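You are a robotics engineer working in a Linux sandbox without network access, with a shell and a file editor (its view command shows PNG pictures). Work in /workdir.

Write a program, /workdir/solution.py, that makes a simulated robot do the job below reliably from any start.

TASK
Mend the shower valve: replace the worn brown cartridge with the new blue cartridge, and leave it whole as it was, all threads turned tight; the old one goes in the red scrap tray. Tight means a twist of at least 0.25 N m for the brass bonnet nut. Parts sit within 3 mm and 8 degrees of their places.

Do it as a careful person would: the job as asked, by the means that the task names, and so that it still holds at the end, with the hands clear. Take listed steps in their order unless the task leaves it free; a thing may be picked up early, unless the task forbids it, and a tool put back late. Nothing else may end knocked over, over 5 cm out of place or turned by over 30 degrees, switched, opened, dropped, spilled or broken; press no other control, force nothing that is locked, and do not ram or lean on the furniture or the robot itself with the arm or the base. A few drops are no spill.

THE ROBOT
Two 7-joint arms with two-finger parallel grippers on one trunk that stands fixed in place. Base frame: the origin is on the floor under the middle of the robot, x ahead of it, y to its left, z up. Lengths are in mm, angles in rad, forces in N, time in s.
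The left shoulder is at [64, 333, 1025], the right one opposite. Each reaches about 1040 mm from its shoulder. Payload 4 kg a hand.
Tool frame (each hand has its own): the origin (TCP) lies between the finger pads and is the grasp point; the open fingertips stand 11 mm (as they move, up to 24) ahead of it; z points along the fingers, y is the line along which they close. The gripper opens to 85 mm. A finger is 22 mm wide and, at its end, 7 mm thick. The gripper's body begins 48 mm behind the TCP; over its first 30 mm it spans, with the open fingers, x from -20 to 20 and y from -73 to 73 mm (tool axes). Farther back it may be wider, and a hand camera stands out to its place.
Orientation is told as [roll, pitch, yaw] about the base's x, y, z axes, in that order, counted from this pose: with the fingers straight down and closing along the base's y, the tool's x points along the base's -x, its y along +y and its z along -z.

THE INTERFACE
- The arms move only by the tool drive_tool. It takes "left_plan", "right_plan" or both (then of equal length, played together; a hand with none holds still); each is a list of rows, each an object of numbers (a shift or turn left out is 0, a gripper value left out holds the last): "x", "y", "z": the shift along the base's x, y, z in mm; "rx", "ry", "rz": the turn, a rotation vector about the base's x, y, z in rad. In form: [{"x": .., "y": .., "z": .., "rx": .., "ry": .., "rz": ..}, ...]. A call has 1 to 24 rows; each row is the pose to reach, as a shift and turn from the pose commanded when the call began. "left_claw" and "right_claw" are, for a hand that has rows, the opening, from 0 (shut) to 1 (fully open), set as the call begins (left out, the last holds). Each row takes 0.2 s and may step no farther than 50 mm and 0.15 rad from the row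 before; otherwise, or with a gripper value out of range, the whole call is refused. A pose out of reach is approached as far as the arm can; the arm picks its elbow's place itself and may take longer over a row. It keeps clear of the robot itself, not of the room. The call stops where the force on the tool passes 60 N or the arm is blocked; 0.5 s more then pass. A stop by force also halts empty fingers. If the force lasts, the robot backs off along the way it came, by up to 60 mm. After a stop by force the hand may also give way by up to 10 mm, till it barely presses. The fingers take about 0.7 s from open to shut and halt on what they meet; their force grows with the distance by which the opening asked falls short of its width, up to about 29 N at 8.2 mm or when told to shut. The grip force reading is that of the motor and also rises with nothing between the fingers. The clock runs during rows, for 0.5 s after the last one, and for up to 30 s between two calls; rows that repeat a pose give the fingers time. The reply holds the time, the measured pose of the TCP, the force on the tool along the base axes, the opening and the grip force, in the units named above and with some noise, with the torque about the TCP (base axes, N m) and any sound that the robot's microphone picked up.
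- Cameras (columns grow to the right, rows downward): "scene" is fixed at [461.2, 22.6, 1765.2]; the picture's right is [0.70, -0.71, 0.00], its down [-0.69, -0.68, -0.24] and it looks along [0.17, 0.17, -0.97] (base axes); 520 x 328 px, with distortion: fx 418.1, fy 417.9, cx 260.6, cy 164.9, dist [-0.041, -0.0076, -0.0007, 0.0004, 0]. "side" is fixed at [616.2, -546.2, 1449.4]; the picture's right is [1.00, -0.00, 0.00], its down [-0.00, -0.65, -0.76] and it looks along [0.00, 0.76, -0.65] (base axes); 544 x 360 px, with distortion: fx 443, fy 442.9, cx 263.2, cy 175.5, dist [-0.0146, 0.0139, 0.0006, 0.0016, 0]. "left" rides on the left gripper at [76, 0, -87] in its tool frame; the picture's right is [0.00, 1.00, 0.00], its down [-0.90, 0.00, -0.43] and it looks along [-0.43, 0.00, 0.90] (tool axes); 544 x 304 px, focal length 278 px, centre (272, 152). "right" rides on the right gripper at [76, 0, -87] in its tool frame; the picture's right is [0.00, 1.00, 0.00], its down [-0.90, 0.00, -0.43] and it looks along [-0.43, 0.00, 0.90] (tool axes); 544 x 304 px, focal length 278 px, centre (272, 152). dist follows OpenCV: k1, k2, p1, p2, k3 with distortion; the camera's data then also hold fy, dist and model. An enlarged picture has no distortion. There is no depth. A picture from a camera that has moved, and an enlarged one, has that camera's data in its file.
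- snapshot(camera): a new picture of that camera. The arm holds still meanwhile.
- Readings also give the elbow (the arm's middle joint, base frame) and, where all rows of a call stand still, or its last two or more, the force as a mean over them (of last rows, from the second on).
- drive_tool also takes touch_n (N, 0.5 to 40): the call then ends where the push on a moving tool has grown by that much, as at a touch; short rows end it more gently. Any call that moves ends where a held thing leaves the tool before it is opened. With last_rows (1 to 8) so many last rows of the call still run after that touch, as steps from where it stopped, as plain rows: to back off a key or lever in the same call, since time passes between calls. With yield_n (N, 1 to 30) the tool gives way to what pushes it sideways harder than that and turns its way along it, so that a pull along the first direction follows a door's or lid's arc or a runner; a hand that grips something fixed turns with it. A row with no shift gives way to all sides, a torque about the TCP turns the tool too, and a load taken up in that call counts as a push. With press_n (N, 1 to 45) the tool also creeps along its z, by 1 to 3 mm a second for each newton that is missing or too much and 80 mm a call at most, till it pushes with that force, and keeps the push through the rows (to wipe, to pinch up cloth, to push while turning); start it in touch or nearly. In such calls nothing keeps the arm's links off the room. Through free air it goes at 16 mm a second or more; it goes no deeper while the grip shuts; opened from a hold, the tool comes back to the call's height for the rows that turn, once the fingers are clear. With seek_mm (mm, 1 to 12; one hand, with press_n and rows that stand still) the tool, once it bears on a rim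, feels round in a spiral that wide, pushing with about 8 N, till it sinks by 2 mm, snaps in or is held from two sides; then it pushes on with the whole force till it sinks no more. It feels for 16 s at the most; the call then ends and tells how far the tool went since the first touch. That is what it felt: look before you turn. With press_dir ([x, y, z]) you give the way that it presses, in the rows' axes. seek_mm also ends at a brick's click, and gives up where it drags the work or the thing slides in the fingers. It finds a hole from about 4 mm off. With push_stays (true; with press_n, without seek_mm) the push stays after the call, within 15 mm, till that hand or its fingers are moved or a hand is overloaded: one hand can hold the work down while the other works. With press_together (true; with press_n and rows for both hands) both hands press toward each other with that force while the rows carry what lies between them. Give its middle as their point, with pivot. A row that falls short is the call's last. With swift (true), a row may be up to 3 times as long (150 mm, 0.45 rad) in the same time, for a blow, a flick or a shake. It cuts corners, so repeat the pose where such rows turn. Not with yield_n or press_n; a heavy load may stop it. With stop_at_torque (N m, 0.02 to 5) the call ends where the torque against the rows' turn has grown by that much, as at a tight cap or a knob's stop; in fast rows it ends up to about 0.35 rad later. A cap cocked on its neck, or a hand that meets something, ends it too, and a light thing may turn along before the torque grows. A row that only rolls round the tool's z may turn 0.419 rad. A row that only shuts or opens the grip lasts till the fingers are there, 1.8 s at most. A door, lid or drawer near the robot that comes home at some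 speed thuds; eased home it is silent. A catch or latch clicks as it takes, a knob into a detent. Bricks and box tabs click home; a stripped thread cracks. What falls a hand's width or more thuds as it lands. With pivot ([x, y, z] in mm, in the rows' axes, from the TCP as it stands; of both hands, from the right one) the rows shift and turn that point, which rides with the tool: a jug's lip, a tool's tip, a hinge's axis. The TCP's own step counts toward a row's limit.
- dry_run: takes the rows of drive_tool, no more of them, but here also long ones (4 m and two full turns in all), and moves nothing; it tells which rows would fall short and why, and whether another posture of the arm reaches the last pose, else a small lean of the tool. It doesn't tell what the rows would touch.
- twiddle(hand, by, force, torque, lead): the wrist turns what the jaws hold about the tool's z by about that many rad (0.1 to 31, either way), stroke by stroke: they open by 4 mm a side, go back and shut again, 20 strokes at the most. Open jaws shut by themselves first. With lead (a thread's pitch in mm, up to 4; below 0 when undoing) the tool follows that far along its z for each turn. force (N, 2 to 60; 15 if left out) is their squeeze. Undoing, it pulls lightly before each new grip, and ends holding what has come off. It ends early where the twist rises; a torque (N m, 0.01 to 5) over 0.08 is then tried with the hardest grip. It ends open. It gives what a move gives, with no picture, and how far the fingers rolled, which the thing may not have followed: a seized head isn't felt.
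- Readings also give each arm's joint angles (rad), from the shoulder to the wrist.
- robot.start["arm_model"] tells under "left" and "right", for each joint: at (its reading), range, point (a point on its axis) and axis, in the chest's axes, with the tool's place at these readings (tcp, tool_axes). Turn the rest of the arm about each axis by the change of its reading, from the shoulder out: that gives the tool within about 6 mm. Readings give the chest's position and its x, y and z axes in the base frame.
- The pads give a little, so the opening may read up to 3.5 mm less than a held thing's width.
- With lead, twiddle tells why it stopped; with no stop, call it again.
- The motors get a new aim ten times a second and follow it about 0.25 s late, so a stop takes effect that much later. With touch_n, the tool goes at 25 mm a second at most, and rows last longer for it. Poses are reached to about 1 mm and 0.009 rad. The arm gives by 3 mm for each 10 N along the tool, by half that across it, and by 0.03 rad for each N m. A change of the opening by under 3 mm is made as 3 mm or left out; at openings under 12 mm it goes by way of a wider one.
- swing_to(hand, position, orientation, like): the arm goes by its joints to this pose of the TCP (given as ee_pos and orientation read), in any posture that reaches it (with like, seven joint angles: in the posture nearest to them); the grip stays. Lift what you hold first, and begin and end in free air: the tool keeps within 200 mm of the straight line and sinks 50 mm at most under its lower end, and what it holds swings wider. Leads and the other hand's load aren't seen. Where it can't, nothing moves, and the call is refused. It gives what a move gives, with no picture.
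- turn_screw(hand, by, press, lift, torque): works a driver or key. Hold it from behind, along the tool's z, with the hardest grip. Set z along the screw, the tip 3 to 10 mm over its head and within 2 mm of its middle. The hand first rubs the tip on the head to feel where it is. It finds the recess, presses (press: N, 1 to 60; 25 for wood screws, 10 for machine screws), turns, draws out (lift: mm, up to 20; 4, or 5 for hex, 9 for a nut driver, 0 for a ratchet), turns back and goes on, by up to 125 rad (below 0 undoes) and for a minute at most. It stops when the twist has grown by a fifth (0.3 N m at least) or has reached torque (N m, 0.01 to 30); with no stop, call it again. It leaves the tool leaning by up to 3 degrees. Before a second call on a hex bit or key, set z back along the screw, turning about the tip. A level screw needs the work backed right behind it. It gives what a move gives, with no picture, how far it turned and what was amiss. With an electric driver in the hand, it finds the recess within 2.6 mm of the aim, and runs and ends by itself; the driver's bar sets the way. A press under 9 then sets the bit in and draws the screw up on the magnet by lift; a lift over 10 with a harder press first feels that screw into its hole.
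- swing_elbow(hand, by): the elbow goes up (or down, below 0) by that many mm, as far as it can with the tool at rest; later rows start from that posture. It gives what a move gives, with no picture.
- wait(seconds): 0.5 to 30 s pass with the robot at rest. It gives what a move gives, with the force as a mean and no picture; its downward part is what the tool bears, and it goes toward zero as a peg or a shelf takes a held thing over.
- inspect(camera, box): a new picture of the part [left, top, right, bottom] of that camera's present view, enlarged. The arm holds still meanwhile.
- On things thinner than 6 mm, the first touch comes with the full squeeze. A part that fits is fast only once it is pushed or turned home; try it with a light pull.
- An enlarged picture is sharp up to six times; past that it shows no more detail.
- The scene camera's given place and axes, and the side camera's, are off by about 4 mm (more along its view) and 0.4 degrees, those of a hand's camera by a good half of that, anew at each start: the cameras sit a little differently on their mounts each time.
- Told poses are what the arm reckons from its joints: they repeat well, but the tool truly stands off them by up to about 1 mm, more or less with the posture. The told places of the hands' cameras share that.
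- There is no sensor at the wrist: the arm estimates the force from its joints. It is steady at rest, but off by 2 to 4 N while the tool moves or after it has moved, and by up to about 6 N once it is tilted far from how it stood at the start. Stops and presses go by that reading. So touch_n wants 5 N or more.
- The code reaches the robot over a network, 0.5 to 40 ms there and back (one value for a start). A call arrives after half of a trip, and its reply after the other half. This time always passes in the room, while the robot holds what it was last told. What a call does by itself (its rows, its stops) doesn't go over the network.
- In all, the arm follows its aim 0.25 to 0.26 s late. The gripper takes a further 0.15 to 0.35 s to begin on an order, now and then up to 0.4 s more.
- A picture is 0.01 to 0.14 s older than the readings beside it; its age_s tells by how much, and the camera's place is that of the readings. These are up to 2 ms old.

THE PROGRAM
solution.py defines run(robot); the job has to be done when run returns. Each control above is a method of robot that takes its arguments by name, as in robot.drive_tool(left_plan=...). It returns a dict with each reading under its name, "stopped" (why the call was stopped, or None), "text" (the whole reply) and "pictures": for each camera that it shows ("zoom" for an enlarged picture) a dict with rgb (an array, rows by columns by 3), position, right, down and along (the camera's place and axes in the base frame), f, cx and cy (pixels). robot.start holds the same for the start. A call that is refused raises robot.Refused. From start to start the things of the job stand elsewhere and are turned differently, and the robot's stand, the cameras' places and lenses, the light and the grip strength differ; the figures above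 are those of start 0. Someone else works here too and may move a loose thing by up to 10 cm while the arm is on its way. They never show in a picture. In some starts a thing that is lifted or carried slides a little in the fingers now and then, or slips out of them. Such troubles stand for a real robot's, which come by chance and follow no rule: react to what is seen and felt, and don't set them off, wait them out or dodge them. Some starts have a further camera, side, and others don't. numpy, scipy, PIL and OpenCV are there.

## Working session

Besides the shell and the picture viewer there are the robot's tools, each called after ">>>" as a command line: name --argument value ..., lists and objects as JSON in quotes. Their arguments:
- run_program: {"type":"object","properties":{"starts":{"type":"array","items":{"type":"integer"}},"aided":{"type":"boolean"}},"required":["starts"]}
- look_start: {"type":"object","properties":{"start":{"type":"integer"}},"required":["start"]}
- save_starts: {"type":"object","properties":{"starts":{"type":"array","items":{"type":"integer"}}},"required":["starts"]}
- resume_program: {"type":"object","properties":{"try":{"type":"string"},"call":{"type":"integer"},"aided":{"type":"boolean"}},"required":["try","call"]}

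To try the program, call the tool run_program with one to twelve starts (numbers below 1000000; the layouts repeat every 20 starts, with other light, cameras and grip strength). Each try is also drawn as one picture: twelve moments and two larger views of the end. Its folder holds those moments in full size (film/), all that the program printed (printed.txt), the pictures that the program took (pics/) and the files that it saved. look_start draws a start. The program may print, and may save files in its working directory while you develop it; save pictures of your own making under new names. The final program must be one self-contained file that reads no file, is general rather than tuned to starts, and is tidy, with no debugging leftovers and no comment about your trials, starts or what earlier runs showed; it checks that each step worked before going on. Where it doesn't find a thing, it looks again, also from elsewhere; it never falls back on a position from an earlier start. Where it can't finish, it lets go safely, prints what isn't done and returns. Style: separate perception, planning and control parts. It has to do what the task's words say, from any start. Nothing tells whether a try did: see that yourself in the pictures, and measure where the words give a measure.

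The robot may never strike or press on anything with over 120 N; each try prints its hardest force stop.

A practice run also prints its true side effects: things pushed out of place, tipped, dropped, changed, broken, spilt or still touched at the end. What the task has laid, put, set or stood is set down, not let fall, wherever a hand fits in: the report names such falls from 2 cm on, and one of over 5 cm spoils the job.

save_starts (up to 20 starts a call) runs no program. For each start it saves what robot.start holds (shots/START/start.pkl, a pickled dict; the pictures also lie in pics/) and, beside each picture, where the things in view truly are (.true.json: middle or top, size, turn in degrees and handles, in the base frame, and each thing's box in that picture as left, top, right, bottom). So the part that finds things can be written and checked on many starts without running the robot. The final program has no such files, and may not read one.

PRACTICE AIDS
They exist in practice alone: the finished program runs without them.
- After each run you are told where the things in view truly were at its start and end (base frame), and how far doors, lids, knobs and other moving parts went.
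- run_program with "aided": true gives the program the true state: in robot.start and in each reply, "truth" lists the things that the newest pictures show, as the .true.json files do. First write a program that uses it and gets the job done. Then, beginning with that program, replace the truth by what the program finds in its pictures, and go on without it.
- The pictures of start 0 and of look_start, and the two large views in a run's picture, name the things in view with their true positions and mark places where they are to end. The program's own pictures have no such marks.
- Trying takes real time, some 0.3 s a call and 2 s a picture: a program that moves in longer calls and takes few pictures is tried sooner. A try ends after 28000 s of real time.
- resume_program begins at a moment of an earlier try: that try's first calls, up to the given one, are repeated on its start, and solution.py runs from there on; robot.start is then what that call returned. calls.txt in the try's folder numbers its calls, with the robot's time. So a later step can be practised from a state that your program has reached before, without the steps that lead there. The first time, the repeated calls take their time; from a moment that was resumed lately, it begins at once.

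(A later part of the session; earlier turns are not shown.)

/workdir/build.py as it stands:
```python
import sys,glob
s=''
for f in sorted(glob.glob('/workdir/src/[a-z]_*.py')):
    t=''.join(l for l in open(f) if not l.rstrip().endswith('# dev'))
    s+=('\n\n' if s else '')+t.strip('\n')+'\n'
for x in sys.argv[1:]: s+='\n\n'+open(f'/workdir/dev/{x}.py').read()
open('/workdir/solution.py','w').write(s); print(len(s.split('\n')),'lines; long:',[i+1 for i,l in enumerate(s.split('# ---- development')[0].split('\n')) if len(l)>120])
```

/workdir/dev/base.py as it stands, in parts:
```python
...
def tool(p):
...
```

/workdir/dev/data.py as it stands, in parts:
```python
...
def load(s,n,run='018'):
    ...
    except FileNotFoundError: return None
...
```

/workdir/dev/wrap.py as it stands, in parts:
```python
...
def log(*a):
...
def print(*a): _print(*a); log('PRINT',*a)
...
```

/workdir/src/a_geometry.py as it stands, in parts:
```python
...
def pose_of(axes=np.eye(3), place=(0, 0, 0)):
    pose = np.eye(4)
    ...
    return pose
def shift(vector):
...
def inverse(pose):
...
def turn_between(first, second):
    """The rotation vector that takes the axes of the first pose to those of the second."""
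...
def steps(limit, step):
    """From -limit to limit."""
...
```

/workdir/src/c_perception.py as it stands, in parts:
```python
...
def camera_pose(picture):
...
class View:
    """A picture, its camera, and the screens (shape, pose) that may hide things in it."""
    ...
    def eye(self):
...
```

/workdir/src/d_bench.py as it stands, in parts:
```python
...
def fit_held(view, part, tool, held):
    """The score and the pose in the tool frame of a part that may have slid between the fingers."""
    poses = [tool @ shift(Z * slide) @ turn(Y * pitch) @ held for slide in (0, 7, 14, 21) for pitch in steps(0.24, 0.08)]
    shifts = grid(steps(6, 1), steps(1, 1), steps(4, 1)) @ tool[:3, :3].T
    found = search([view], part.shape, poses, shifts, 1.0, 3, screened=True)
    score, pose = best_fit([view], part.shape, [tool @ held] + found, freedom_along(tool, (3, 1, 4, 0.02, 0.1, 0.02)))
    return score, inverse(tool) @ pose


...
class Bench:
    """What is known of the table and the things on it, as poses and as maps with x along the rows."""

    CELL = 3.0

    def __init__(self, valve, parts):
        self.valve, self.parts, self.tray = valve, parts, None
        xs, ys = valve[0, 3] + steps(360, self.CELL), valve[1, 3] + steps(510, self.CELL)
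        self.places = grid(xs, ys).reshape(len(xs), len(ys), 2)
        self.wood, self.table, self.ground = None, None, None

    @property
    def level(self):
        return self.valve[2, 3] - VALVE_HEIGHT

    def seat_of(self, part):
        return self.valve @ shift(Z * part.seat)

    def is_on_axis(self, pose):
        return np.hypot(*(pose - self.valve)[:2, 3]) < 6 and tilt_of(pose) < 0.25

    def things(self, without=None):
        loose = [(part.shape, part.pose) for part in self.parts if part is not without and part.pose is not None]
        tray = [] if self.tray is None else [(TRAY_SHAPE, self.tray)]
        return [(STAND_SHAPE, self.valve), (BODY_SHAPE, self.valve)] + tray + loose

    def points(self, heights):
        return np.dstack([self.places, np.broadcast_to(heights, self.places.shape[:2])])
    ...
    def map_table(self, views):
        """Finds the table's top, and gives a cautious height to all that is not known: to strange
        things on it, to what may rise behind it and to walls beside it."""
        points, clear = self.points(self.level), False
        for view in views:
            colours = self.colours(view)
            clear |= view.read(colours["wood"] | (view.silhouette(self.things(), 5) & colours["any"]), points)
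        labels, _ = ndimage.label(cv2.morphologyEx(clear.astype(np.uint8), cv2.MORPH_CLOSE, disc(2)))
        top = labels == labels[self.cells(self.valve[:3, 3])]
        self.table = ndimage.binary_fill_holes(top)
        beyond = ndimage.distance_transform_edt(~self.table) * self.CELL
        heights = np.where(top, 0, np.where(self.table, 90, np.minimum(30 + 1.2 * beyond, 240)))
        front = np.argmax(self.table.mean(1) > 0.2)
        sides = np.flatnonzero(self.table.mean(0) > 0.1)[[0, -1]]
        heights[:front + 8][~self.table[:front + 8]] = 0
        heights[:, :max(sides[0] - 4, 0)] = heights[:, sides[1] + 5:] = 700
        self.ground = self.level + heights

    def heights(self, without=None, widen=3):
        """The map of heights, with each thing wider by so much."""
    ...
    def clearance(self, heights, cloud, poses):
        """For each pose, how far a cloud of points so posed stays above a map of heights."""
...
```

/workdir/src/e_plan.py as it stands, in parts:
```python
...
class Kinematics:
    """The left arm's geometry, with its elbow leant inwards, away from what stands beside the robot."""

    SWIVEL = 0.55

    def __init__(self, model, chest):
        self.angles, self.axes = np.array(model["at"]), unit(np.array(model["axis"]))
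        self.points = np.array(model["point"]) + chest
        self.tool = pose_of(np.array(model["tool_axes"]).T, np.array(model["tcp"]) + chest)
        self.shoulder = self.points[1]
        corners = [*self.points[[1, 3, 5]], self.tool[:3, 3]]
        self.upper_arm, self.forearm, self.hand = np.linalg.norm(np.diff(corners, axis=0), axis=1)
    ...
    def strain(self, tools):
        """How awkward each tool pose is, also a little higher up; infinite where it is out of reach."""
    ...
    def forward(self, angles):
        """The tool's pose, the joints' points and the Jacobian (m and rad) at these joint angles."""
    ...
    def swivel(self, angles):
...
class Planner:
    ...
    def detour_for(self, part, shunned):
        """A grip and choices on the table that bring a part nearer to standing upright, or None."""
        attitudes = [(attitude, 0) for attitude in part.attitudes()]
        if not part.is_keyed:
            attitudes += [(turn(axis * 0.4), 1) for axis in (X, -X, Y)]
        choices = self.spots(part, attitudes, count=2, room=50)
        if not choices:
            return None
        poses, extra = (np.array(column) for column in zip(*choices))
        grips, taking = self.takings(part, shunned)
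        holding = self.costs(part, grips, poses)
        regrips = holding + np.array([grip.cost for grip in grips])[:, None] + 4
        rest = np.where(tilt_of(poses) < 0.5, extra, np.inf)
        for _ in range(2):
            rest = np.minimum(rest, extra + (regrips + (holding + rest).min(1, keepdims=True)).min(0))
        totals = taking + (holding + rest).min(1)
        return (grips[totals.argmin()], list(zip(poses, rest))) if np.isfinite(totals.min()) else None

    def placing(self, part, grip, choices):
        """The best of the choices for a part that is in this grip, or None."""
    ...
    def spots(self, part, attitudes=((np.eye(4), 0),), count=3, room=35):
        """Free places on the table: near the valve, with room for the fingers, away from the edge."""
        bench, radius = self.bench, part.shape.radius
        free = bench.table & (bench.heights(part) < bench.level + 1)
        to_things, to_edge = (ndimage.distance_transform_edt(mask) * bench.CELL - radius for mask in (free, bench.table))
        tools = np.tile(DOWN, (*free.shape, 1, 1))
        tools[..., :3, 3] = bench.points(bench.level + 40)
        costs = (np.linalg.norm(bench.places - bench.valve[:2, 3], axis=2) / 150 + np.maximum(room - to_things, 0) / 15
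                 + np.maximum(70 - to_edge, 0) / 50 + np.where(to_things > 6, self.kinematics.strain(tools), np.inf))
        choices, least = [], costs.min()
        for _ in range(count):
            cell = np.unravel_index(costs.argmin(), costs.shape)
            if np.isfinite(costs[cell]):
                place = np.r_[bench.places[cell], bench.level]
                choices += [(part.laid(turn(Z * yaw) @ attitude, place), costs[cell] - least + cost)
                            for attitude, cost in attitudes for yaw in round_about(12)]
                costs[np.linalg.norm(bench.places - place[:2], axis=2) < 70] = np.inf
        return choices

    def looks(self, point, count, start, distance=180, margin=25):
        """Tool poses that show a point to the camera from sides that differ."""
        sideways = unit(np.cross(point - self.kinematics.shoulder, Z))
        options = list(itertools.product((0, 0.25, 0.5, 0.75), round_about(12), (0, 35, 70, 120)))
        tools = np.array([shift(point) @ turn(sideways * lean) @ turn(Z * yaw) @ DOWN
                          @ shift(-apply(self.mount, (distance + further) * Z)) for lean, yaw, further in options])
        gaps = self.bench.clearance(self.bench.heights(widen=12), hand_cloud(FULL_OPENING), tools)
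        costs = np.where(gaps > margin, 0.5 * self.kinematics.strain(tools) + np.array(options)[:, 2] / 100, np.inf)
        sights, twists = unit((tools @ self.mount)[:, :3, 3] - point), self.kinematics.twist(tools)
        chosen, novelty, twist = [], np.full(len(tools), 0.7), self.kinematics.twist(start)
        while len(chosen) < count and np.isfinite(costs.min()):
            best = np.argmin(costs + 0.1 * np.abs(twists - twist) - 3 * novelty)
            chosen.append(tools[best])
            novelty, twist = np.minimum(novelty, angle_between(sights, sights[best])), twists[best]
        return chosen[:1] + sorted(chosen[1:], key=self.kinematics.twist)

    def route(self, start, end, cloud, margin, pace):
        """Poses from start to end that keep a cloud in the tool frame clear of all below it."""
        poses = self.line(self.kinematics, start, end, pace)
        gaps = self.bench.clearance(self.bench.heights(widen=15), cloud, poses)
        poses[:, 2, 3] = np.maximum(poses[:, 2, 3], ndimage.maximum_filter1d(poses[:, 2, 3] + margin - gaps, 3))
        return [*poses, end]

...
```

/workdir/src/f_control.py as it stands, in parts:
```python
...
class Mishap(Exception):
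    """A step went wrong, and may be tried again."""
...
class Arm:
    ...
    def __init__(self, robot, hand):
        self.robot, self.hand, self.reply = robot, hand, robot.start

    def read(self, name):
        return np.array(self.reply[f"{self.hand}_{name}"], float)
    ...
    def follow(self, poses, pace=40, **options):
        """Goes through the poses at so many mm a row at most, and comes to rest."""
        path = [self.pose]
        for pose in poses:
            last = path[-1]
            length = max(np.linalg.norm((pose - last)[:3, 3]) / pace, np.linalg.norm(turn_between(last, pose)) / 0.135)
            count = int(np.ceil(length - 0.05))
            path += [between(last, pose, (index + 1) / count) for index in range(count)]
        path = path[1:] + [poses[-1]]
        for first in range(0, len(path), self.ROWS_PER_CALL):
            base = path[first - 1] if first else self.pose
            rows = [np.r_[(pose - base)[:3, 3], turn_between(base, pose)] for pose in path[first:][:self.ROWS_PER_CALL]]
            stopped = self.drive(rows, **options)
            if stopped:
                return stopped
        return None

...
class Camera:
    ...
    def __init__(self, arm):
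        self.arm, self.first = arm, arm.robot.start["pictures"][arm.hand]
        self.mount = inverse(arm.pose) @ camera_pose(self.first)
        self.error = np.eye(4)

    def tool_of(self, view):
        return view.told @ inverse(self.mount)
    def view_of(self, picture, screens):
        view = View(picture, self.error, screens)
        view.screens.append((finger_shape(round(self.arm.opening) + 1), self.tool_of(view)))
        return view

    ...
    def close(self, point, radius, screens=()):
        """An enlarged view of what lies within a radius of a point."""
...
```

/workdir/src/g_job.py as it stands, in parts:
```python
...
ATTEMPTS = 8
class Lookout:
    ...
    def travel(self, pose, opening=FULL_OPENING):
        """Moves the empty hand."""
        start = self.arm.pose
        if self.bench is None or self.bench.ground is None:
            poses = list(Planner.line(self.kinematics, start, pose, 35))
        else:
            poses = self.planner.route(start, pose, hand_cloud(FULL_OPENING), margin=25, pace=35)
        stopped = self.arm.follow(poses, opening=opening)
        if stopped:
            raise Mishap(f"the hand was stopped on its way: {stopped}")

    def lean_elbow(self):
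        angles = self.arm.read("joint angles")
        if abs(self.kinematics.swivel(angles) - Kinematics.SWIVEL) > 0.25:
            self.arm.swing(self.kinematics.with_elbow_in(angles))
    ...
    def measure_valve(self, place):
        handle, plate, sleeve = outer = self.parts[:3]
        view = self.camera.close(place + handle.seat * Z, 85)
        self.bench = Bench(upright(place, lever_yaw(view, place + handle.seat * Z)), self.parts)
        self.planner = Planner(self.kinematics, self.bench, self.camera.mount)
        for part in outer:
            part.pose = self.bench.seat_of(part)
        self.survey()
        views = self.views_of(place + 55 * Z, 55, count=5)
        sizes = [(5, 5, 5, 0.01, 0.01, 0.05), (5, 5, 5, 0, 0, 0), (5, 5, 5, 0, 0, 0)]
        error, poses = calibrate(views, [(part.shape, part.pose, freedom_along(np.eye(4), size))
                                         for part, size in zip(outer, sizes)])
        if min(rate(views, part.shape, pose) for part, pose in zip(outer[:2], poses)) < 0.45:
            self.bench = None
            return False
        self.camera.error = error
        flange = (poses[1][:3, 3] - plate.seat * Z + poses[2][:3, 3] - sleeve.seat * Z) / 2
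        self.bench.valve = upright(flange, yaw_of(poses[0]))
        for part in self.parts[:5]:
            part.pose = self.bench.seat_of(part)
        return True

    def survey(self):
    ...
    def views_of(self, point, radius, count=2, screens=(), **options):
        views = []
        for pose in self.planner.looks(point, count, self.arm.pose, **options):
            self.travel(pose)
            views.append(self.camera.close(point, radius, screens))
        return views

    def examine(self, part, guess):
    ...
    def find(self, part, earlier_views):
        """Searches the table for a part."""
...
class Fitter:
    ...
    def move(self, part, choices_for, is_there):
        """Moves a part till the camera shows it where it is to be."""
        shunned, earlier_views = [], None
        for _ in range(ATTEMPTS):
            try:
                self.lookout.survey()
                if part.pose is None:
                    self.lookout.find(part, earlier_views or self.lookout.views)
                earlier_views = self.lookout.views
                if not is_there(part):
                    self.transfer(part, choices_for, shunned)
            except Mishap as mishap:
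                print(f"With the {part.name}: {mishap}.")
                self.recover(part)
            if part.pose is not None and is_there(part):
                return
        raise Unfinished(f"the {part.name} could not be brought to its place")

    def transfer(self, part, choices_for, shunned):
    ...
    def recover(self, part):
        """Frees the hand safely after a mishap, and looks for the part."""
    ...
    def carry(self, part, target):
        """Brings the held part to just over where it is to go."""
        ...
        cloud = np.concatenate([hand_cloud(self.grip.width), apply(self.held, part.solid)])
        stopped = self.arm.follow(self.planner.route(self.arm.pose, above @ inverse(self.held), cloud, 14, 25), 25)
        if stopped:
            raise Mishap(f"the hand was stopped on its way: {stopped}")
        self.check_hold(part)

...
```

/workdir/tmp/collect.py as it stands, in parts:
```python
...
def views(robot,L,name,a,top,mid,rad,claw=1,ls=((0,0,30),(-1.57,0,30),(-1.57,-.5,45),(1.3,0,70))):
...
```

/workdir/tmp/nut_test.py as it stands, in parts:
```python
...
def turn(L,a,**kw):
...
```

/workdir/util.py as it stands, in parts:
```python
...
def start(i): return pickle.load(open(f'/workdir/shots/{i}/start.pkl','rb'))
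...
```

```bash
cd /workdir/dev && cat > t_sw.py <<'E'
from base import *
from g_job import *
import re
run=sys.argv[1]; s=int(run.split('start')[1])%20
st=pickle.load(open(f'/workdir/shots/{s}/start.pkl','rb')); k=Kinematics(st['arm_model']['left'],np.array(st['chest position']))
out=[]
for l in open(f'/workdir/runs/{run}/log.txt'):
    if l.startswith('>'): out.append('\n'+l.strip()+':')
    m=re.match(r'\s+c(\d+) t\d+ (\S+).*-> \[(.*?)\] \[(.*?)\].* q \[(.*?)\]',l)
    if m:
        q=np.array(m[5].split(),float); e=k.forward(q)[1][3]
        out.append(f"{'S' if m[2]=='swing_to' else ''}{k.swivel(q):.1f}/{e[1]:.0f}")
print(' '.join(out))
E
python3 t_sw.py 021_start17; grep '^      c' ../runs/021_start17/log.txt | sed -n '60,75p' | cut -c1-220
```

```text
-0.0/336 -0.1/336 -0.0/311 -0.0/311 S0.4/212 0.6/162 0.5/219 0.8/89 0.7/174 0.8/97 1.1/57 1.0/12 1.1/56 0.6/116 0.5/139 
> move c25 t47 handle: 0.8/93 0.9/89 0.8/162 0.8/75 0.9/56 0.9/56 
> lift c34 t65 handle: 0.8/75 
> carry c36 t68 handle: 0.9/107 
> set_down c38 t72 handle: 0.9/94 0.9/94 0.9/94 0.9/94 0.9/107 0.9/98 1.0/57 
> move c47 t83 trim plate: 1.0/56 0.9/132 S0.5/203 0.6/97 0.6/97 0.6/97 
> lift c56 t100 trim plate: 0.6/116 
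> carry c58 t104 trim plate: 0.7/226 
> set_down c60 t109 trim plate: 0.7/226 0.7/226 0.7/221 0.7/221 0.7/226 0.7/226 0.3/301 
> move c69 t121 sleeve: 0.5/141 0.6/128 0.5/203 0.7/97 0.6/97 0.6/97 
> lift c78 t138 sleeve: 0.6/117 
> carry c80 t142 sleeve: 0.7/181 0.3/303 0.2/282 0.2/282 
> recover c84 t156 sleeve: 
> put_aside c84 t156 sleeve: 0.2/282 
> carry c85 t158 sleeve: 0.2/282 0.2/309 0.2/309 0.2/288 0.2/288 0.3/288 0.0/352 0.0/356 -0.2/405
      c89 t163 [0.0 0.0 0.0]x1 claw=0.84 -> [497.2 378.5 765.4] [0.00 0.00 -2.19] F [0 -2 0] T -0.03 w 71.3 0.1 q [0.1 0.7 0.4 1.9 -0.5 0.6 -0.4] 
      c90 t165 [-0.1 -0.0 44.0]x6  -> [497.5 378.8 809.6] [0.00 0.00 -2.19] F [-1 -1 -3] T 0.05 w 71.3 0.0 q [0.2 0.6 0.4 1.9 -0.4 0.7 -0.5] 
      c91 t166 [0.0 0.0 0.0]x1 claw=1 -> [497.5 378.8 809.6] [0.00 0.00 -2.19] F [-1 -1 -4] T 0.05 w 85.2 0.1 q [0.2 0.6 0.4 1.9 -0.4 0.7 -0.5] 
      c92 t169 [-0.1 -0.0 45.0]x10 touch_n=20 -> [497.3 378.8 854.8] [0.00 0.00 -2.19] F [-1 -0 -1] T 0.09 w 85.2 0.1 q [0.2 0.6 0.5 1.8 -0.3 0.8 -0.5] 
      c93 t173 [0.2 -0.4 331.8]x20 claw=1 -> [496.6 379.1 1253.3] [0.01 0.00 -2.19] F [0 0 -0] T -0.07 w 85.2 0.0 q [-0.1 0.4 0.1 0.7 -0.0 2.1 -0.8] 
      c94 t176 [0.0 0.0 -351.3]x10 claw=1 -> [496.3 378.8 901.6] [0.01 0.00 -2.19] F [1 -1 0] T 0.06 w 85.2 0.0 q [-0.1 0.5 0.1 1.8 -0.1 0.9 -0.8] 
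      c96 t180 [2.8 -1.4 -66.3]x18 claw=1 -> [503.4 369.6 849.7] [-0.03 0.00 2.22] F [-1 -0 0] T -0.05 w 85.2 0.0 q [-0.3 0.6 -0.3 1.8 0.3 0.8 0.7] stopped in row 18 (left hand): the arm was blocked (upper arm on somethi
```

```bash
cd /workdir && cat > /tmp/ed1.py <<'E'
import re
def sub(f,a,b,n=1):
    p=f'/workdir/src/{f}'; s=open(p).read()
    assert s.count(a)>=1,(f,a)
    assert n!=1 or s.count(a)==1,('many',f,a)
    open(p,'w').write(s.replace(a,b))
E
cat > /tmp/e.py <<'E'
exec(open('/tmp/ed1.py').read())
# walls
sub('d_bench.py','''    CELL = 3.0

''','''    CELL = 3.0
    WALL = 700

''')
sub('d_bench.py',"heights[:, sides[1] + 5:] = 700","heights[:, sides[1] + 5:] = self.WALL")
sub('e_plan.py','''        gaps = self.bench.clearance(self.bench.heights(widen=15), cloud, poses)
''','''        heights = self.bench.heights(widen=15)
        heights[heights > self.bench.level + Bench.WALL - 1] = self.bench.level
        gaps = self.bench.clearance(heights, cloud, poses)
''')
sub('e_plan.py','''keep a cloud in the tool frame clear of all below it."""''','''keep a cloud in the tool frame over all between the walls."""''')
sub('e_plan.py','''        to_things, to_edge = (ndimage.distance_transform_edt(mask) * bench.CELL - radius for mask in (free, bench.table))
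''','''        to_things, to_edge, to_wall = (ndimage.distance_transform_edt(mask) * bench.CELL
                                       for mask in (free, bench.table, bench.ground < bench.level + bench.WALL - 1))
        to_things, to_edge = to_things - radius, to_edge - radius
''')
sub('e_plan.py','''                 + np.maximum(70 - to_edge, 0) / 50 + np.where(to_things > 6, self.kinematics.strain(tools), np.inf))''',
'''                 + np.maximum(70 - to_edge, 0) / 40 + np.maximum(150 - to_wall, 0) / 25
                 + np.where(to_things > 6, self.kinematics.strain(tools), np.inf))''')
sub('e_plan.py','''    def looks(self, point, count, start, distance=180, margin=25):
        """Tool poses that show a point to the camera from sides that differ."""''','''    def looks(self, point, count, start, distance=180, margin=25, spread=0.5):
        """Tool poses that show a point to the camera from sides that differ by about the spread."""''')
sub('e_plan.py',"np.full(len(tools), 0.7)","np.full(len(tools), spread)")
sub('e_plan.py',"SWIVEL = 0.55","SWIVEL = 0.6")
sub('g_job.py',"place + 55 * Z, 55, count=5)","place + 55 * Z, 55, count=5, spread=0.7)")
# follow
sub('f_control.py','''        self.robot, self.hand, self.reply = robot, hand, robot.start
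''','''        self.robot, self.hand, self.reply = robot, hand, robot.start
        self.bias = np.zeros(3)
''')
sub('f_control.py','''    @property
    def pose(self):
        axes = Rotation.from_euler("xyz", self.read("orientation")).as_matrix() @ np.diag([-1, 1, -1])
        return pose_of(axes, self.read("ee_pos"))
''','''    @property
    def reading(self):
        axes = Rotation.from_euler("xyz", self.read("orientation")).as_matrix() @ np.diag([-1, 1, -1])
        return pose_of(axes, self.read("ee_pos"))

    @property
    def pose(self):
        return shift(self.bias) @ self.reading
''')
sub('f_control.py','''            base = path[first - 1] if first else self.pose
            rows =''','''            base = self.pose
            if first and not self.is_at(path[first - 1]):
                return "it fell short"
            rows =''')
sub('f_control.py','''        return None

    def nudge(''','''        return None

    def is_at(self, pose):
        return np.linalg.norm((pose - self.pose)[:3, 3]) < 8 and np.linalg.norm(turn_between(pose, self.pose)) < 0.04

    def fly(self, poses, pace=40, **options):
        """Follows poses through free air."""
        stopped = self.follow(poses, pace, **options)
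        if stopped or not self.is_at(poses[-1]):
            raise Mishap(f"the hand did not get through ({stopped or 'it fell short'})")

    def nudge(''')
sub('f_control.py',"/ 0.135)","/ 0.125)")
sub('f_control.py',"for so many","for so many") if 0 else None
sub('f_control.py','''        self.mount = inverse(arm.pose) @ camera_pose(self.first)
        self.error = np.eye(4)

''','''        self.mount, self.error, self.records = None, np.eye(4), []
        self.register(self.first)

    def register(self, picture):
        """Fits the told mount, and the bias of the arm's readings, to all pictures so far."""
        self.records.append((self.arm.reading, camera_pose(picture)))
        tools, eyes = map(np.array, zip(*self.records))
        rows = [np.hstack([tool[:3, :3], np.eye(3)]) for tool in tools] + [0.2 * np.eye(6)[3:]]
        place, self.arm.bias = np.split(
            np.linalg.lstsq(np.vstack(rows), np.r_[(eyes - tools)[:, :3, 3].ravel(), 0, 0, 0], rcond=None)[0], 2)
        axes = Rotation.from_matrix(tools[:, :3, :3].transpose(0, 2, 1) @ eyes[:, :3, :3]).mean()
        self.mount = pose_of(axes.as_matrix(), place)

''')
sub('f_control.py','''        view = View(picture, self.error, screens)
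''','''        self.register(picture)
        view = View(picture, self.error, screens)
''')
sub('g_job.py','''        stopped = self.arm.follow(poses, opening=opening)
        if stopped:
            raise Mishap(f"the hand was stopped on its way: {stopped}")

    def lean_elbow(self):
        angles = self.arm.read("joint angles")
        if abs(self.kinematics.swivel(angles) - Kinematics.SWIVEL) > 0.25:''','''        self.arm.fly(poses, opening=opening)

    def lean_elbow(self):
        angles = self.arm.read("joint angles")
        if not -0.22 < self.kinematics.swivel(angles) - Kinematics.SWIVEL < 0.35:''')
sub('g_job.py','''            views.append(self.camera.close(point, radius, screens))
''','''            views.append(self.camera.close(point, radius, screens))
            self.lean_elbow()
''')
sub('g_job.py','''        stopped = self.arm.follow(self.planner.route(self.arm.pose, above @ inverse(self.held), cloud, 14, 25), 25)
        if stopped:
            raise Mishap(f"the hand was stopped on its way: {stopped}")
''','''        self.arm.fly(self.planner.route(self.arm.pose, above @ inverse(self.held), cloud, 14, 25), 25)
''')
sub('g_job.py','''        shunned, earlier_views = [], None
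        for _ in range(ATTEMPTS):
            try:
                self.lookout.survey()
                if part.pose is None:
                    self.lookout.find(part, earlier_views or self.lookout.views)
                earlier_views = self.lookout.views
                if not is_there(part):
                    self.transfer(part, choices_for, shunned)
            except Mishap as mishap:
                print(f"With the {part.name}: {mishap}.")
                self.recover(part)
            if part.pose is not None and is_there(part):
                return
''','''        shunned, earlier_views, troubled = [], None, False
        for _ in range(ATTEMPTS):
            try:
                if troubled:
                    self.recover(part)
                self.lookout.survey()
                if part.pose is None:
                    self.lookout.find(part, earlier_views or self.lookout.views)
                earlier_views, troubled = self.lookout.views, False
                if not is_there(part):
                    self.transfer(part, choices_for, shunned)
                if part.pose is not None and is_there(part):
                    return
            except Mishap as mishap:
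                print(f"With the {part.name}: {mishap}.")
                troubled = True
''')
sub('d_bench.py','''    poses = [tool @ shift(Z * slide) @ turn(Y * pitch) @ held for slide in (0, 7, 14, 21) for pitch in steps(0.24, 0.08)]
''','''    poses = [tool @ shift(Z * slide) @ turn(Y * pitch) @ held
             for slide in range(-7, 22, 7) for pitch in steps(0.24, 0.08)]
''')
E
python3 /tmp/e.py && python3 build.py wrap && cd dev && python3 t_plan.py 2>&1 | grep -v '^\[' | cut -c1-160; grep -h -i "twiddle\|rose to" ../runs/0[01]*/printed.txt | cut -c1-260 | sort | uniq | head -20
```

```text
1625 lines; long: [536, 682, 929]
survey [0.54 0.24]
looks [(np.float64(0.0), np.float64(0.0), array([  1.,   1., 131.])), (np.float64(0.0), np.float64(-1.5), array([ -1.,   1., 131.])), (np.float64(43.0), np.floa
handle         576 lean 0.0 tcp [ 0.    0.   26.41] tw [0.07 0.08] to [-44. 188. -70.] -150.0 0.6
trim plate     96 lean 0.0 tcp [ 0.    0.   28.03] tw [ 0.09 -0.11] to [ 66. 225. -70.] -150.0 0.4
sleeve         408 lean 0.0 tcp [ 0.    0.   33.88] tw [0.09 0.22] to [-138.  -36.  -70.] -180.0 0.5
bonnet nut     864 lean 0.0 tcp [ 0.    0.   26.05] tw [ 0.09 -0.06] to [-129.   51.  -70.] -150.0 0.6
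old cartridge  384 lean 0.0 tcp [ 0.    0.   84.15] tw [0.07 0.22] to [ -61. -202.  -66.] 150.0 0.9
new cartridge  384 lean 15.0 tcp [ 3.66  0.   83.67] tw [1.21 0.19] to [  0.   0. -16.] 180.0 0.4
bonnet nut     864 lean 0.0 tcp [ 0.    0.   26.05] tw [-0.06  0.09] to [0. 0. 8.] 180.0 0.1
sleeve         408 lean 0.0 tcp [ 0.    0.   33.88] tw [0.22 0.09] to [0. 0. 0.] 180.0 0.1
trim plate     96 lean 0.0 tcp [ 0.    0.   28.03] tw [-0.11  0.09] to [0. 0. 4.] 180.0 0.1
handle         576 lean 0.0 tcp [ 0.    0.   26.41] tw [0.08 0.07] to [ 0.  0. 46.] 180.0 0.0
survey [0.55 0.24]
looks 
handle         576 lean 0.0 tcp [ 0.    0.   26.41] tw [ 0.19 -0.13] to [ -40. -174.  -70.] -180.0 0.6
trim plate     96 lean 0.0 tcp [ 0.    0.   28.03] tw [0.23 0.15] to [ 69. 198. -70.] -150.0 0.5
sleeve         408 lean 0.0 tcp [ 0.    0.   33.88] tw [ 0.23 -0.12] to [-69. 162. -70.] -120.0 0.5
bonnet nut     864 lean 0.0 tcp [ 0.    0.   26.05] tw [0.23 0.18] to [ -30. -252.  -70.] 150.0 0.7
old cartridge  384 lean 0.0 tcp [ 0.    0.   84.15] tw [0.19 0.22] to [  83. -202.  -66.] 150.0 0.9
new cartridge  384 lean 0.0 tcp [ 0.    0.   84.15] tw [ 0.48 -1.38] to [  0.   0. -16.] 180.0 0.5
bonnet nut     864 lean 0.0 tcp [ 0.    0.   26.05] tw [0.18 0.23] to [0. 0. 8.] 180.0 0.1
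sleeve         408 lean 0.0 tcp [ 0.    0.   33.88] tw [-0.12  0.23] to [0. 0. 0.] 180.0 0.1
trim plate     96 lean 0.0 tcp [ 0.    0.   28.03] tw [0.15 0.23] to [0. 0. 4.] 180.0 0.1
handle         576 lean 0.0 tcp [ 0.    0.   26.41] tw [-0.13  0.19] to [ 0.  0. 46.] 180.0 0.0
survey [0.55 0.29]
looks 
handle         576 lean 0.0 tcp [ 0.    0.   26.41] tw [-0.05 -0.03] to [-44. 188. -70.] -150.0 0.7
trim plate     96 lean 0.0 tcp [ 0.    0.   28.03] tw [-0.03  0.16] to [ -84. -189.  -70.] 150.0 0.5
sleeve         408 lean 0.0 tcp [ 0.    0.   33.88] tw [-0.03 -0.14] to [ 39. 228. -70.] -150.0 0.5
bonnet nut     864 lean 0.0 tcp [ 0.    0.   26.05] tw [-0.03  0.12] to [-135.  -21.  -70.] -180.0 0.6
old cartridge  384 lean 15.0 tcp [ 3.66  0.   83.67] tw [0.05 0.21] to [  74. -175.  -66.] 150.0 0.6
new cartridge  384 lean 15.0 tcp [ 0.   -3.66 83.67] tw [-1.17  1.78] to [  0.   0. -16.] 180.0 0.5
bonnet nut     864 lean 0.0 tcp [ 0.    0.   26.05] tw [ 0.12 -0.03] to [0. 0. 8.] 180.0 0.1
sleeve         408 lean 0.0 tcp [ 0.    0.   33.88] tw [-0.14 -0.03] to [0. 0. 0.] 180.0 0.1
trim plate     96 lean 0.0 tcp [ 0.    0.   28.03] tw [ 0.16 -0.03] to [0. 0. 4.] 180.0 0.1
handle         576 lean 0.0 tcp [ 0.    0.   26.41] tw [-0.03 -0.05] to [ 0.  0. 46.] 180.0 0.0
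```

>>> run_program --starts '[17,1,4]' --aided true

```text
start 17: the program ran to its end; ended at 1673 s after 1001 calls; force stops 0; side effects: none; picture: runs/022_start17/film.png
truly, at the start (base frame, mm): new blue cartridge middle [647.0, 251.0, 783.0], turned -44.0 degrees; chrome sleeve middle [595.0, 110.0, 833.0], turned -90.0 degrees; round trim plate middle [595.0, 110.0, 824.0], turned -90.0 degrees; lever handle middle [565.0, 110.0, 872.0], turned -90.0 degrees; shower scrap top [530.0, -97.0, 744.0], turned -74.0 degrees
truly, at the end (base frame, mm): new blue cartridge middle [593.0, 110.0, 837.0], turned -90.0 degrees; chrome sleeve middle [596.0, 110.0, 833.0], turned -90.0 degrees; round trim plate middle [595.0, 110.0, 824.0], turned -90.0 degrees; lever handle middle [566.0, 110.0, 872.0], turned -90.0 degrees; worn brown cartridge middle [531.0, -95.0, 787.0], turned -120.0 degrees; shower scrap top [530.0, -97.0, 744.0], turned -74.0 degrees; red scrap tray middle [530.0, -97.0, 754.0], turned -74.0 degrees; valve leaflet middle [873.0, 143.0, 873.0], turned -103.0 degrees; yellow plug middle [461.0, -483.0, 746.0], turned -180.0 degrees; yellow patch cord middle [485.0, -361.0, 743.0]
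With the handle: it does not go onto the valve.
With the handle: it does not go onto the valve.
With the handle: it does not go onto the valve.
With the handle: it does not go onto the valve.
With the handle: it does not go onto the valve.
With the handle: it does not go onto the valve.
Stopped: the handle could not be brought to its place. Not done: fit the handle.

start 1: the program ran to its end; ended at 1388 s after 783 calls; force stops 0; side effects: none; picture: runs/022_start1/film.png
truly, at the start (base frame, mm): new blue cartridge middle [658.0, 234.0, 783.0], turned 172.0 degrees; chrome sleeve middle [545.0, 110.0, 833.0], turned -90.0 degrees; round trim plate middle [545.0, 110.0, 824.0], turned -90.0 degrees; lever handle middle [515.0, 110.0, 872.0], turned -90.0 degrees; shower scrap top [488.0, -77.0, 744.0], turned -110.0 degrees; red scrap tray middle [488.0, -77.0, 754.0], turned -110.0 degrees
truly, at the end (base frame, mm): new blue cartridge middle [544.0, 110.0, 837.0], turned -89.0 degrees; chrome sleeve middle [545.0, 110.0, 833.0], turned -90.0 degrees; round trim plate middle [545.0, 110.0, 824.0], turned -90.0 degrees; lever handle middle [516.0, 110.0, 872.0], turned -89.0 degrees; worn brown cartridge middle [490.0, -78.0, 787.0], turned -121.0 degrees; shower scrap top [488.0, -77.0, 744.0], turned -110.0 degrees; yellow plug middle [411.0, -483.0, 746.0], turned -180.0 degrees; yellow patch cord middle [435.0, -361.0, 743.0]; yellow plug middle [459.0, -483.0, 746.0], turned 180.0 degrees; valve leaflet middle [808.0, 118.0, 873.0], turned -86.0 degrees
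With the handle: it does not go onto the valve.
With the handle: it does not go onto the valve.
With the handle: it does not go onto the valve.
With the handle: it does not go onto the valve.
The valve is mended.

start 4: the program ran to its end; ended at 1054 s after 532 calls; force stops 0; side effects: none; picture: runs/022_start4/film.png
truly, at the start (base frame, mm): new blue cartridge middle [618.0, 253.0, 783.0], turned 171.0 degrees; chrome sleeve middle [495.0, 160.0, 833.0], turned -90.0 degrees; round trim plate middle [495.0, 160.0, 824.0], turned -90.0 degrees; lever handle middle [465.0, 160.0, 872.0], turned -90.0 degrees; shower scrap top [576.0, -43.0, 744.0], turned -80.0 degrees
truly, at the end (base frame, mm): new blue cartridge middle [494.0, 160.0, 837.0], turned -87.0 degrees; chrome sleeve middle [495.0, 160.0, 833.0], turned -90.0 degrees; round trim plate middle [495.0, 160.0, 824.0], turned -90.0 degrees; lever handle middle [438.0, -86.0, 752.0], turned 1.0 degrees; worn brown cartridge middle [577.0, -42.0, 787.0], turned -119.0 degrees; shower scrap top [576.0, -43.0, 744.0], turned -80.0 degrees; yellow plug middle [361.0, -433.0, 746.0], turned -180.0 degrees; yellow plug middle [409.0, -433.0, 746.0], turned 180.0 degrees; yellow patch cord middle [385.0, -311.0, 743.0]; red plug middle [456.0, -433.0, 746.0], turned -180.0 degrees
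With the handle: it does not go onto the valve.
With the handle: it is no longer where it was.
With the handle: the hand finds no way to it.
With the handle: the hand finds no way to it.
With the handle: the hand finds no way to it.
With the handle: the hand finds no way to it.
With the handle: the hand finds no way to it.
With the handle: the hand finds no way to it.
Stopped: the handle could not be brought to its place. Not done: fit the handle.
```

```bash
cd /workdir; awk '/^> move.*bonnet nut/{f=1} f' runs/022_start4/log.txt | grep -v '^      c' | grep -v 'tray True\|^> lift\|^> carry' | cut -c1-175 | head -90
```

```text
> move c96 t172 bonnet nut
  = grip w42 z[0.00 0.00 -1.00] y[0.00 1.00 0.00] at[0 0 26] cost0.0 0.4s
  = fit_slid bonnet nut v[34] s0.68 [494.3 160.2 818.2] yaw 179.5 tilt 0.0 | err [-0.7 0.2 0.2] yaw -0 T.tilt 0 0.2s
> unscrew c103 t185
  = fit_held bonnet nut v[35] s0.61 [493.8 161.6 894.5] yaw -90.0 tilt 0.7 | err [-1.2 0.8 0.5] yaw -90 T.tilt 1 | held [0.9 0.2 26.0] d [0.9 0.2 -0.0] [-0.2 -0.8 -0.0] 0.5s
  = placing ('[465 -93 740]', 150, 0)
  = fit_held bonnet nut v[36] s0.77 [464.7 -93.0 754.3] yaw 150.1 tilt 0.2 | err [-1.3 0.0 1.3] yaw -91 T.tilt 0 | held [1.0 0.2 25.9] d [0.1 -0.1 -0.1] [0.1 0.0 0.0] 0.5s
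> set_down c169 t329 bonnet nut
  = fit_near bonnet nut v[37, 38] s0.82 [464.0 -92.3 740.8] yaw 149.6 tilt 0.4 | err [-0.9 0.6 0.8] yaw -90 T.tilt 0 0.4s
> move c179 t343 old cartridge
  = grip w9 z[0.00 0.00 -1.00] y[0.00 1.00 0.00] at[0 0 84] cost0.0 0.8s
  = fit_slid old cartridge v[41] s0.58 [494.0 160.3 794.2] yaw 178.7 tilt 0.0 | err [-0.7 0.4 0.2] yaw -1 T.tilt 0 0.3s
  = fit_held old cartridge v[42] s0.66 [493.3 159.7 839.2] yaw 178.4 tilt 0.5 | err [-1.8 0.6 -1.8] yaw -2 T.tilt 0 | held [-0.4 -0.1 86.3] d [-0.4 -0.1 2.2] [0.3 0.4 0.5] 0.7
  = placing ('[577 -43 744]', 150, 0)
  = fit_held old cartridge v[43] s0.63 [578.0 -42.7 762.6] yaw 149.7 tilt 1.7 | err [-0.5 -0.5 2.7] yaw -1 T.tilt 1 | held [0.7 0.0 82.0] d [1.1 0.1 -4.3] [0.1 -1.7 -0.0] 0.7s
> set_down c192 t366 old cartridge
  = fit_near old cartridge v[45, 46] s0.65 [577.1 -42.2 745.4] yaw 150.9 tilt 0.1 | err [-1.4 0.7 1.4] yaw -0 T.tilt 0 1.1s
> move c203 t379 new cartridge
> find c208 t389 new cartridge
  = leads [618 255 755]
  = fit_lying new cartridge v[49, 50] s0.66 [616.3 250.9 740.2] yaw 82.3 tilt 0.2 | err [-1.3 -0.4 0.2] yaw 1 T.tilt 0 3.4s
  = fit_near new cartridge v[51, 52] s0.65 [616.2 251.2 739.7] yaw 80.5 tilt 0.4 | err [-1.3 -0.3 -0.3] yaw -0 T.tilt 0 1.1s
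  = grip w9 z[0.00 0.00 -1.00] y[-1.00 0.00 0.00] at[0 0 84] cost0.0 0.4s
  = fit_slid new cartridge v[53] s0.68 [616.3 251.4 739.7] yaw 81.3 tilt 0.4 | err [-1.1 -0.1 -0.3] yaw 0 T.tilt 0 0.4s
  = fit_held new cartridge v[54] s0.72 [617.7 250.9 757.3] yaw 81.0 tilt 0.9 | err [-0.3 -0.5 2.3] yaw 0 T.tilt 0 | held [1.4 0.3 81.2] d [1.4 0.3 -3.0] [-0.1 -0.4 -0.0] 0.9s
  = placing ('[494 161 794]', 180, 0)
  = fit_held new cartridge v[55] s0.75 [492.6 161.4 840.1] yaw 179.8 tilt 0.5 | err [-0.7 2.3 2.1] yaw -0 T.tilt 1 | held [1.7 -0.2 81.7] d [0.3 -0.4 0.5] [0.4 0.0 -0.2] 0.9s
> insert c226 t421 new cartridge
  = lined [0.97 -0.02 35.64] tilt 0.2
  = home True 1.5 [-7 1 32]
  = fit_near new cartridge v[56, 57] s0.72 [493.3 161.1 794.3] yaw -175.4 tilt 1.2 | err [-1.6 0.5 0.3] yaw 2 T.tilt 0 1.1s
> move c249 t467 bonnet nut
  = grip w42 z[0.00 0.00 -1.00] y[0.00 1.00 0.00] at[0 0 26] cost0.0 0.1s
  = fit_slid bonnet nut v[60] s0.82 [464.0 -92.6 740.8] yaw 149.6 tilt 0.4 | err [-0.9 0.4 0.8] yaw -90 T.tilt 0 0.1s
  = fit_held bonnet nut v[61] s0.75 [465.1 -92.8 754.3] yaw 149.6 tilt 0.2 | err [-0.8 0.1 1.3] yaw -90 T.tilt 0 | held [1.0 0.2 25.9] d [1.0 0.2 -0.1] [-0.3 0.3 0.0] 0.5s
  = placing ('[494 161 818]', 180, 0)
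  = fit_held bonnet nut v[62] s0.69 [493.8 160.3 895.0] yaw 179.8 tilt 0.2 | err [-0.1 0.2 1.0] yaw -90 T.tilt 0 | held [1.0 0.2 25.8] d [0.0 0.0 -0.1] [-0.1 -0.1 -0.0] 0.5s
> insert c262 t489 bonnet nut
  = lined [-0.10 -0.04 11.22] tilt 0.3
  = home True 0.5 [1 1 2]
> tighten c272 t503
  = fit_near bonnet nut v[63, 64] s0.69 [494.0 160.1 819.0] yaw 179.5 tilt 0.3 | err [-1.0 0.2 1.0] yaw -83 T.tilt 0 0.5s
> move c288 t656 sleeve
  = grip w49 z[0.00 0.00 -1.00] y[0.00 1.00 0.00] at[0 0 34] cost0.0 0.1s
  = fit_slid sleeve v[67] s0.60 [425.9 324.1 740.1] yaw -120.2 tilt 0.1 | err [-0.1 0.1 0.1] yaw -0 T.tilt 0 0.2s
  = fit_held sleeve v[68] s0.63 [426.2 323.4 754.7] yaw -120.2 tilt 0.2 | err [-0.8 -0.6 -0.3] yaw -0 T.tilt 0 | held [-0.3 0.1 33.4] d [-0.3 0.1 -0.5] [0.2 -0.3 0.0] 0.7s
  = placing ('[494 161 810]', 180, 0)
  = fit_held sleeve v[69] s0.72 [493.9 160.3 894.9] yaw 179.6 tilt 0.3 | err [-1.1 0.4 0.9] yaw -0 T.tilt 0 | held [-0.2 0.2 33.2] d [0.1 0.1 -0.2] [-0.2 -0.0 -0.0] 0.7s
> insert c301 t680 sleeve
  = lined [0.66 -0.26 37.59] tilt 0.5
  = home True 0.3 [-1 0 1]
  = fit_near sleeve v[70, 71] s0.71 [494.9 161.1 810.3] yaw 179.7 tilt 0.4 | err [-1.3 0.1 0.3] yaw -0 T.tilt 0 0.7s
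> move c317 t702 trim plate
  = grip w56 z[0.00 0.00 -1.00] y[0.00 1.00 0.00] at[0 0 28] cost0.0 0.1s
  = fit_slid trim plate v[74] s0.84 [563.7 357.1 741.2] yaw -150.4 tilt 0.3 | err [-0.3 0.1 1.0] yaw -0 T.tilt 0 0.2s
  = fit_held trim plate v[75] s0.77 [564.0 356.7 754.1] yaw -150.1 tilt 0.2 | err [0.1 -0.3 1.0] yaw -0 T.tilt 0 | held [-0.5 0.2 28.4] d [-0.5 0.2 0.3] [-0.1 -0.2 -0.0] 0.9s
  = placing ('[494 161 814]', 180, 0)
  = fit_held trim plate v[76] s0.72 [493.1 161.3 894.3] yaw 179.4 tilt 0.5 | err [-0.8 0.3 0.1] yaw -1 T.tilt 0 | held [-0.7 -0.1 28.6] d [-0.2 -0.3 0.2] [-0.3 -0.3 -0.0] 1.0s
> insert c330 t724 trim plate
  = lined [-0.26 -0.13 44.10] tilt 0.5
  = home True 0.5 [-0 -1 1]
  = fit_near trim plate v[77, 78] s0.82 [494.3 160.9 815.0] yaw 179.4 tilt 0.6 | err [-0.7 0.8 0.8] yaw -1 T.tilt 0 0.6s
> move c346 t746 handle
  = grip w32 z[0.00 0.00 -1.00] y[0.00 1.00 0.00] at[0 0 26] cost0.0 0.0s
  = fit_slid handle v[81] s0.71 [454.4 -14.4 739.9] yaw -179.2 tilt 0.1 | err [-0.7 1.2 -0.1] yaw -1 T.tilt 0 0.3s
  = fit_held handle v[82] s0.82 [454.5 -14.3 754.9] yaw -179.1 tilt 1.2 | err [-0.2 1.2 2.5] yaw -2 T.tilt 0 | held [-0.3 0.1 25.9] d [-0.3 0.1 -0.6] [0.2 -1.2 0.0] 0.6s
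  = placing ('[494 161 856]', 180, 0)
  = fit_held handle v[83] s0.77 [493.6 161.6 894.2] yaw 179.6 tilt 0.7 | err [-0.3 0.7 1.5] yaw -1 T.tilt 1 | held [-0.1 0.1 25.7] d [0.2 -0.0 -0.2] [0.2 -0.1 -0.2] 0.6s
> insert c359 t770 handle
  = lined [0.14 0.01 26.58] tilt 0.3
  = home False 3.0 [-1 2 1]
  = fit_held handle v[84] s0.78 [493.9 160.4 894.4] yaw 179.7 tilt 1.5 | err [-0.7 1.4 2.2] yaw -1 T.tilt 0 | held [-0.1 0.1 25.7] d [0.1 -0.0 0.0] [0.1 -0.3 -0.3] 0.6s
  = lined [-0.56 -0.03 25.77] tilt 0.2
  = home False 3.0 [-1 1 1]
  = fit_held handle v[85] s0.73 [494.4 160.4 894.5] yaw 179.4 tilt 1.2 | err [-0.3 1.6 2.1] yaw -4 T.tilt 0 | held [-0.7 0.1 25.5] d [-0.7 0.1 -0.2] [-0.0 -1.1 -0.5] 0.6s
  = lined [-0.44 0.20 26.32] tilt 0.2
  = home False 3.0 [-1 2 2]
  = fit_held handle v[86] s0.69 [494.5 160.1 894.3] yaw 177.0 tilt 1.3 | err [-0.1 2.5 2.0] yaw -5 T.tilt 0 | held [-1.8 0.1 25.7] d [-1.1 -0.1 0.2] [0.0 0.0 -1.1] 0.7s
PRINT With the handle: it does not go onto the valve.
> recover c438 t882 handle
> put_aside c438 t882 handle
  = placing ('[454 -16 741]', 177, 1)
  = fit_held handle v[87] s0.75 [454.1 -16.3 754.4] yaw 177.9 tilt 1.1 | err [-0.6 2.7 2.0] yaw -4 T.tilt 0 | held [-2.0 0.1 25.9] d [-0.2 -0.0 0.2] [-0.0 0.2 -0.8] 0.7s
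  = fit_near handle v[88, 89] s0.71 [454.6 -16.3 740.0] yaw -178.6 tilt 0.3 | err [-0.5 1.1 -0.1] yaw -1 T.tilt 0 0.8s
  = grip w32 z[0.00 0.00 -1.00] y[0.50 0.87 0.00] at[0 0 26] cost0.6 0.0s
  = fit_slid handle v[92] s0.21 [435.3 -28.3 740.0] yaw 170.0 tilt 0.3 | err [-32.4 64.7 -4.1] yaw 175 T.tilt 111 0.3s
PRINT With the handle: it is no longer where it was.
> recover c456 t914 handle
> find c462 t923 handle
  = leads [459 -87 755] [414 -84 755] [450 -6 755] [498 -63 755]
```

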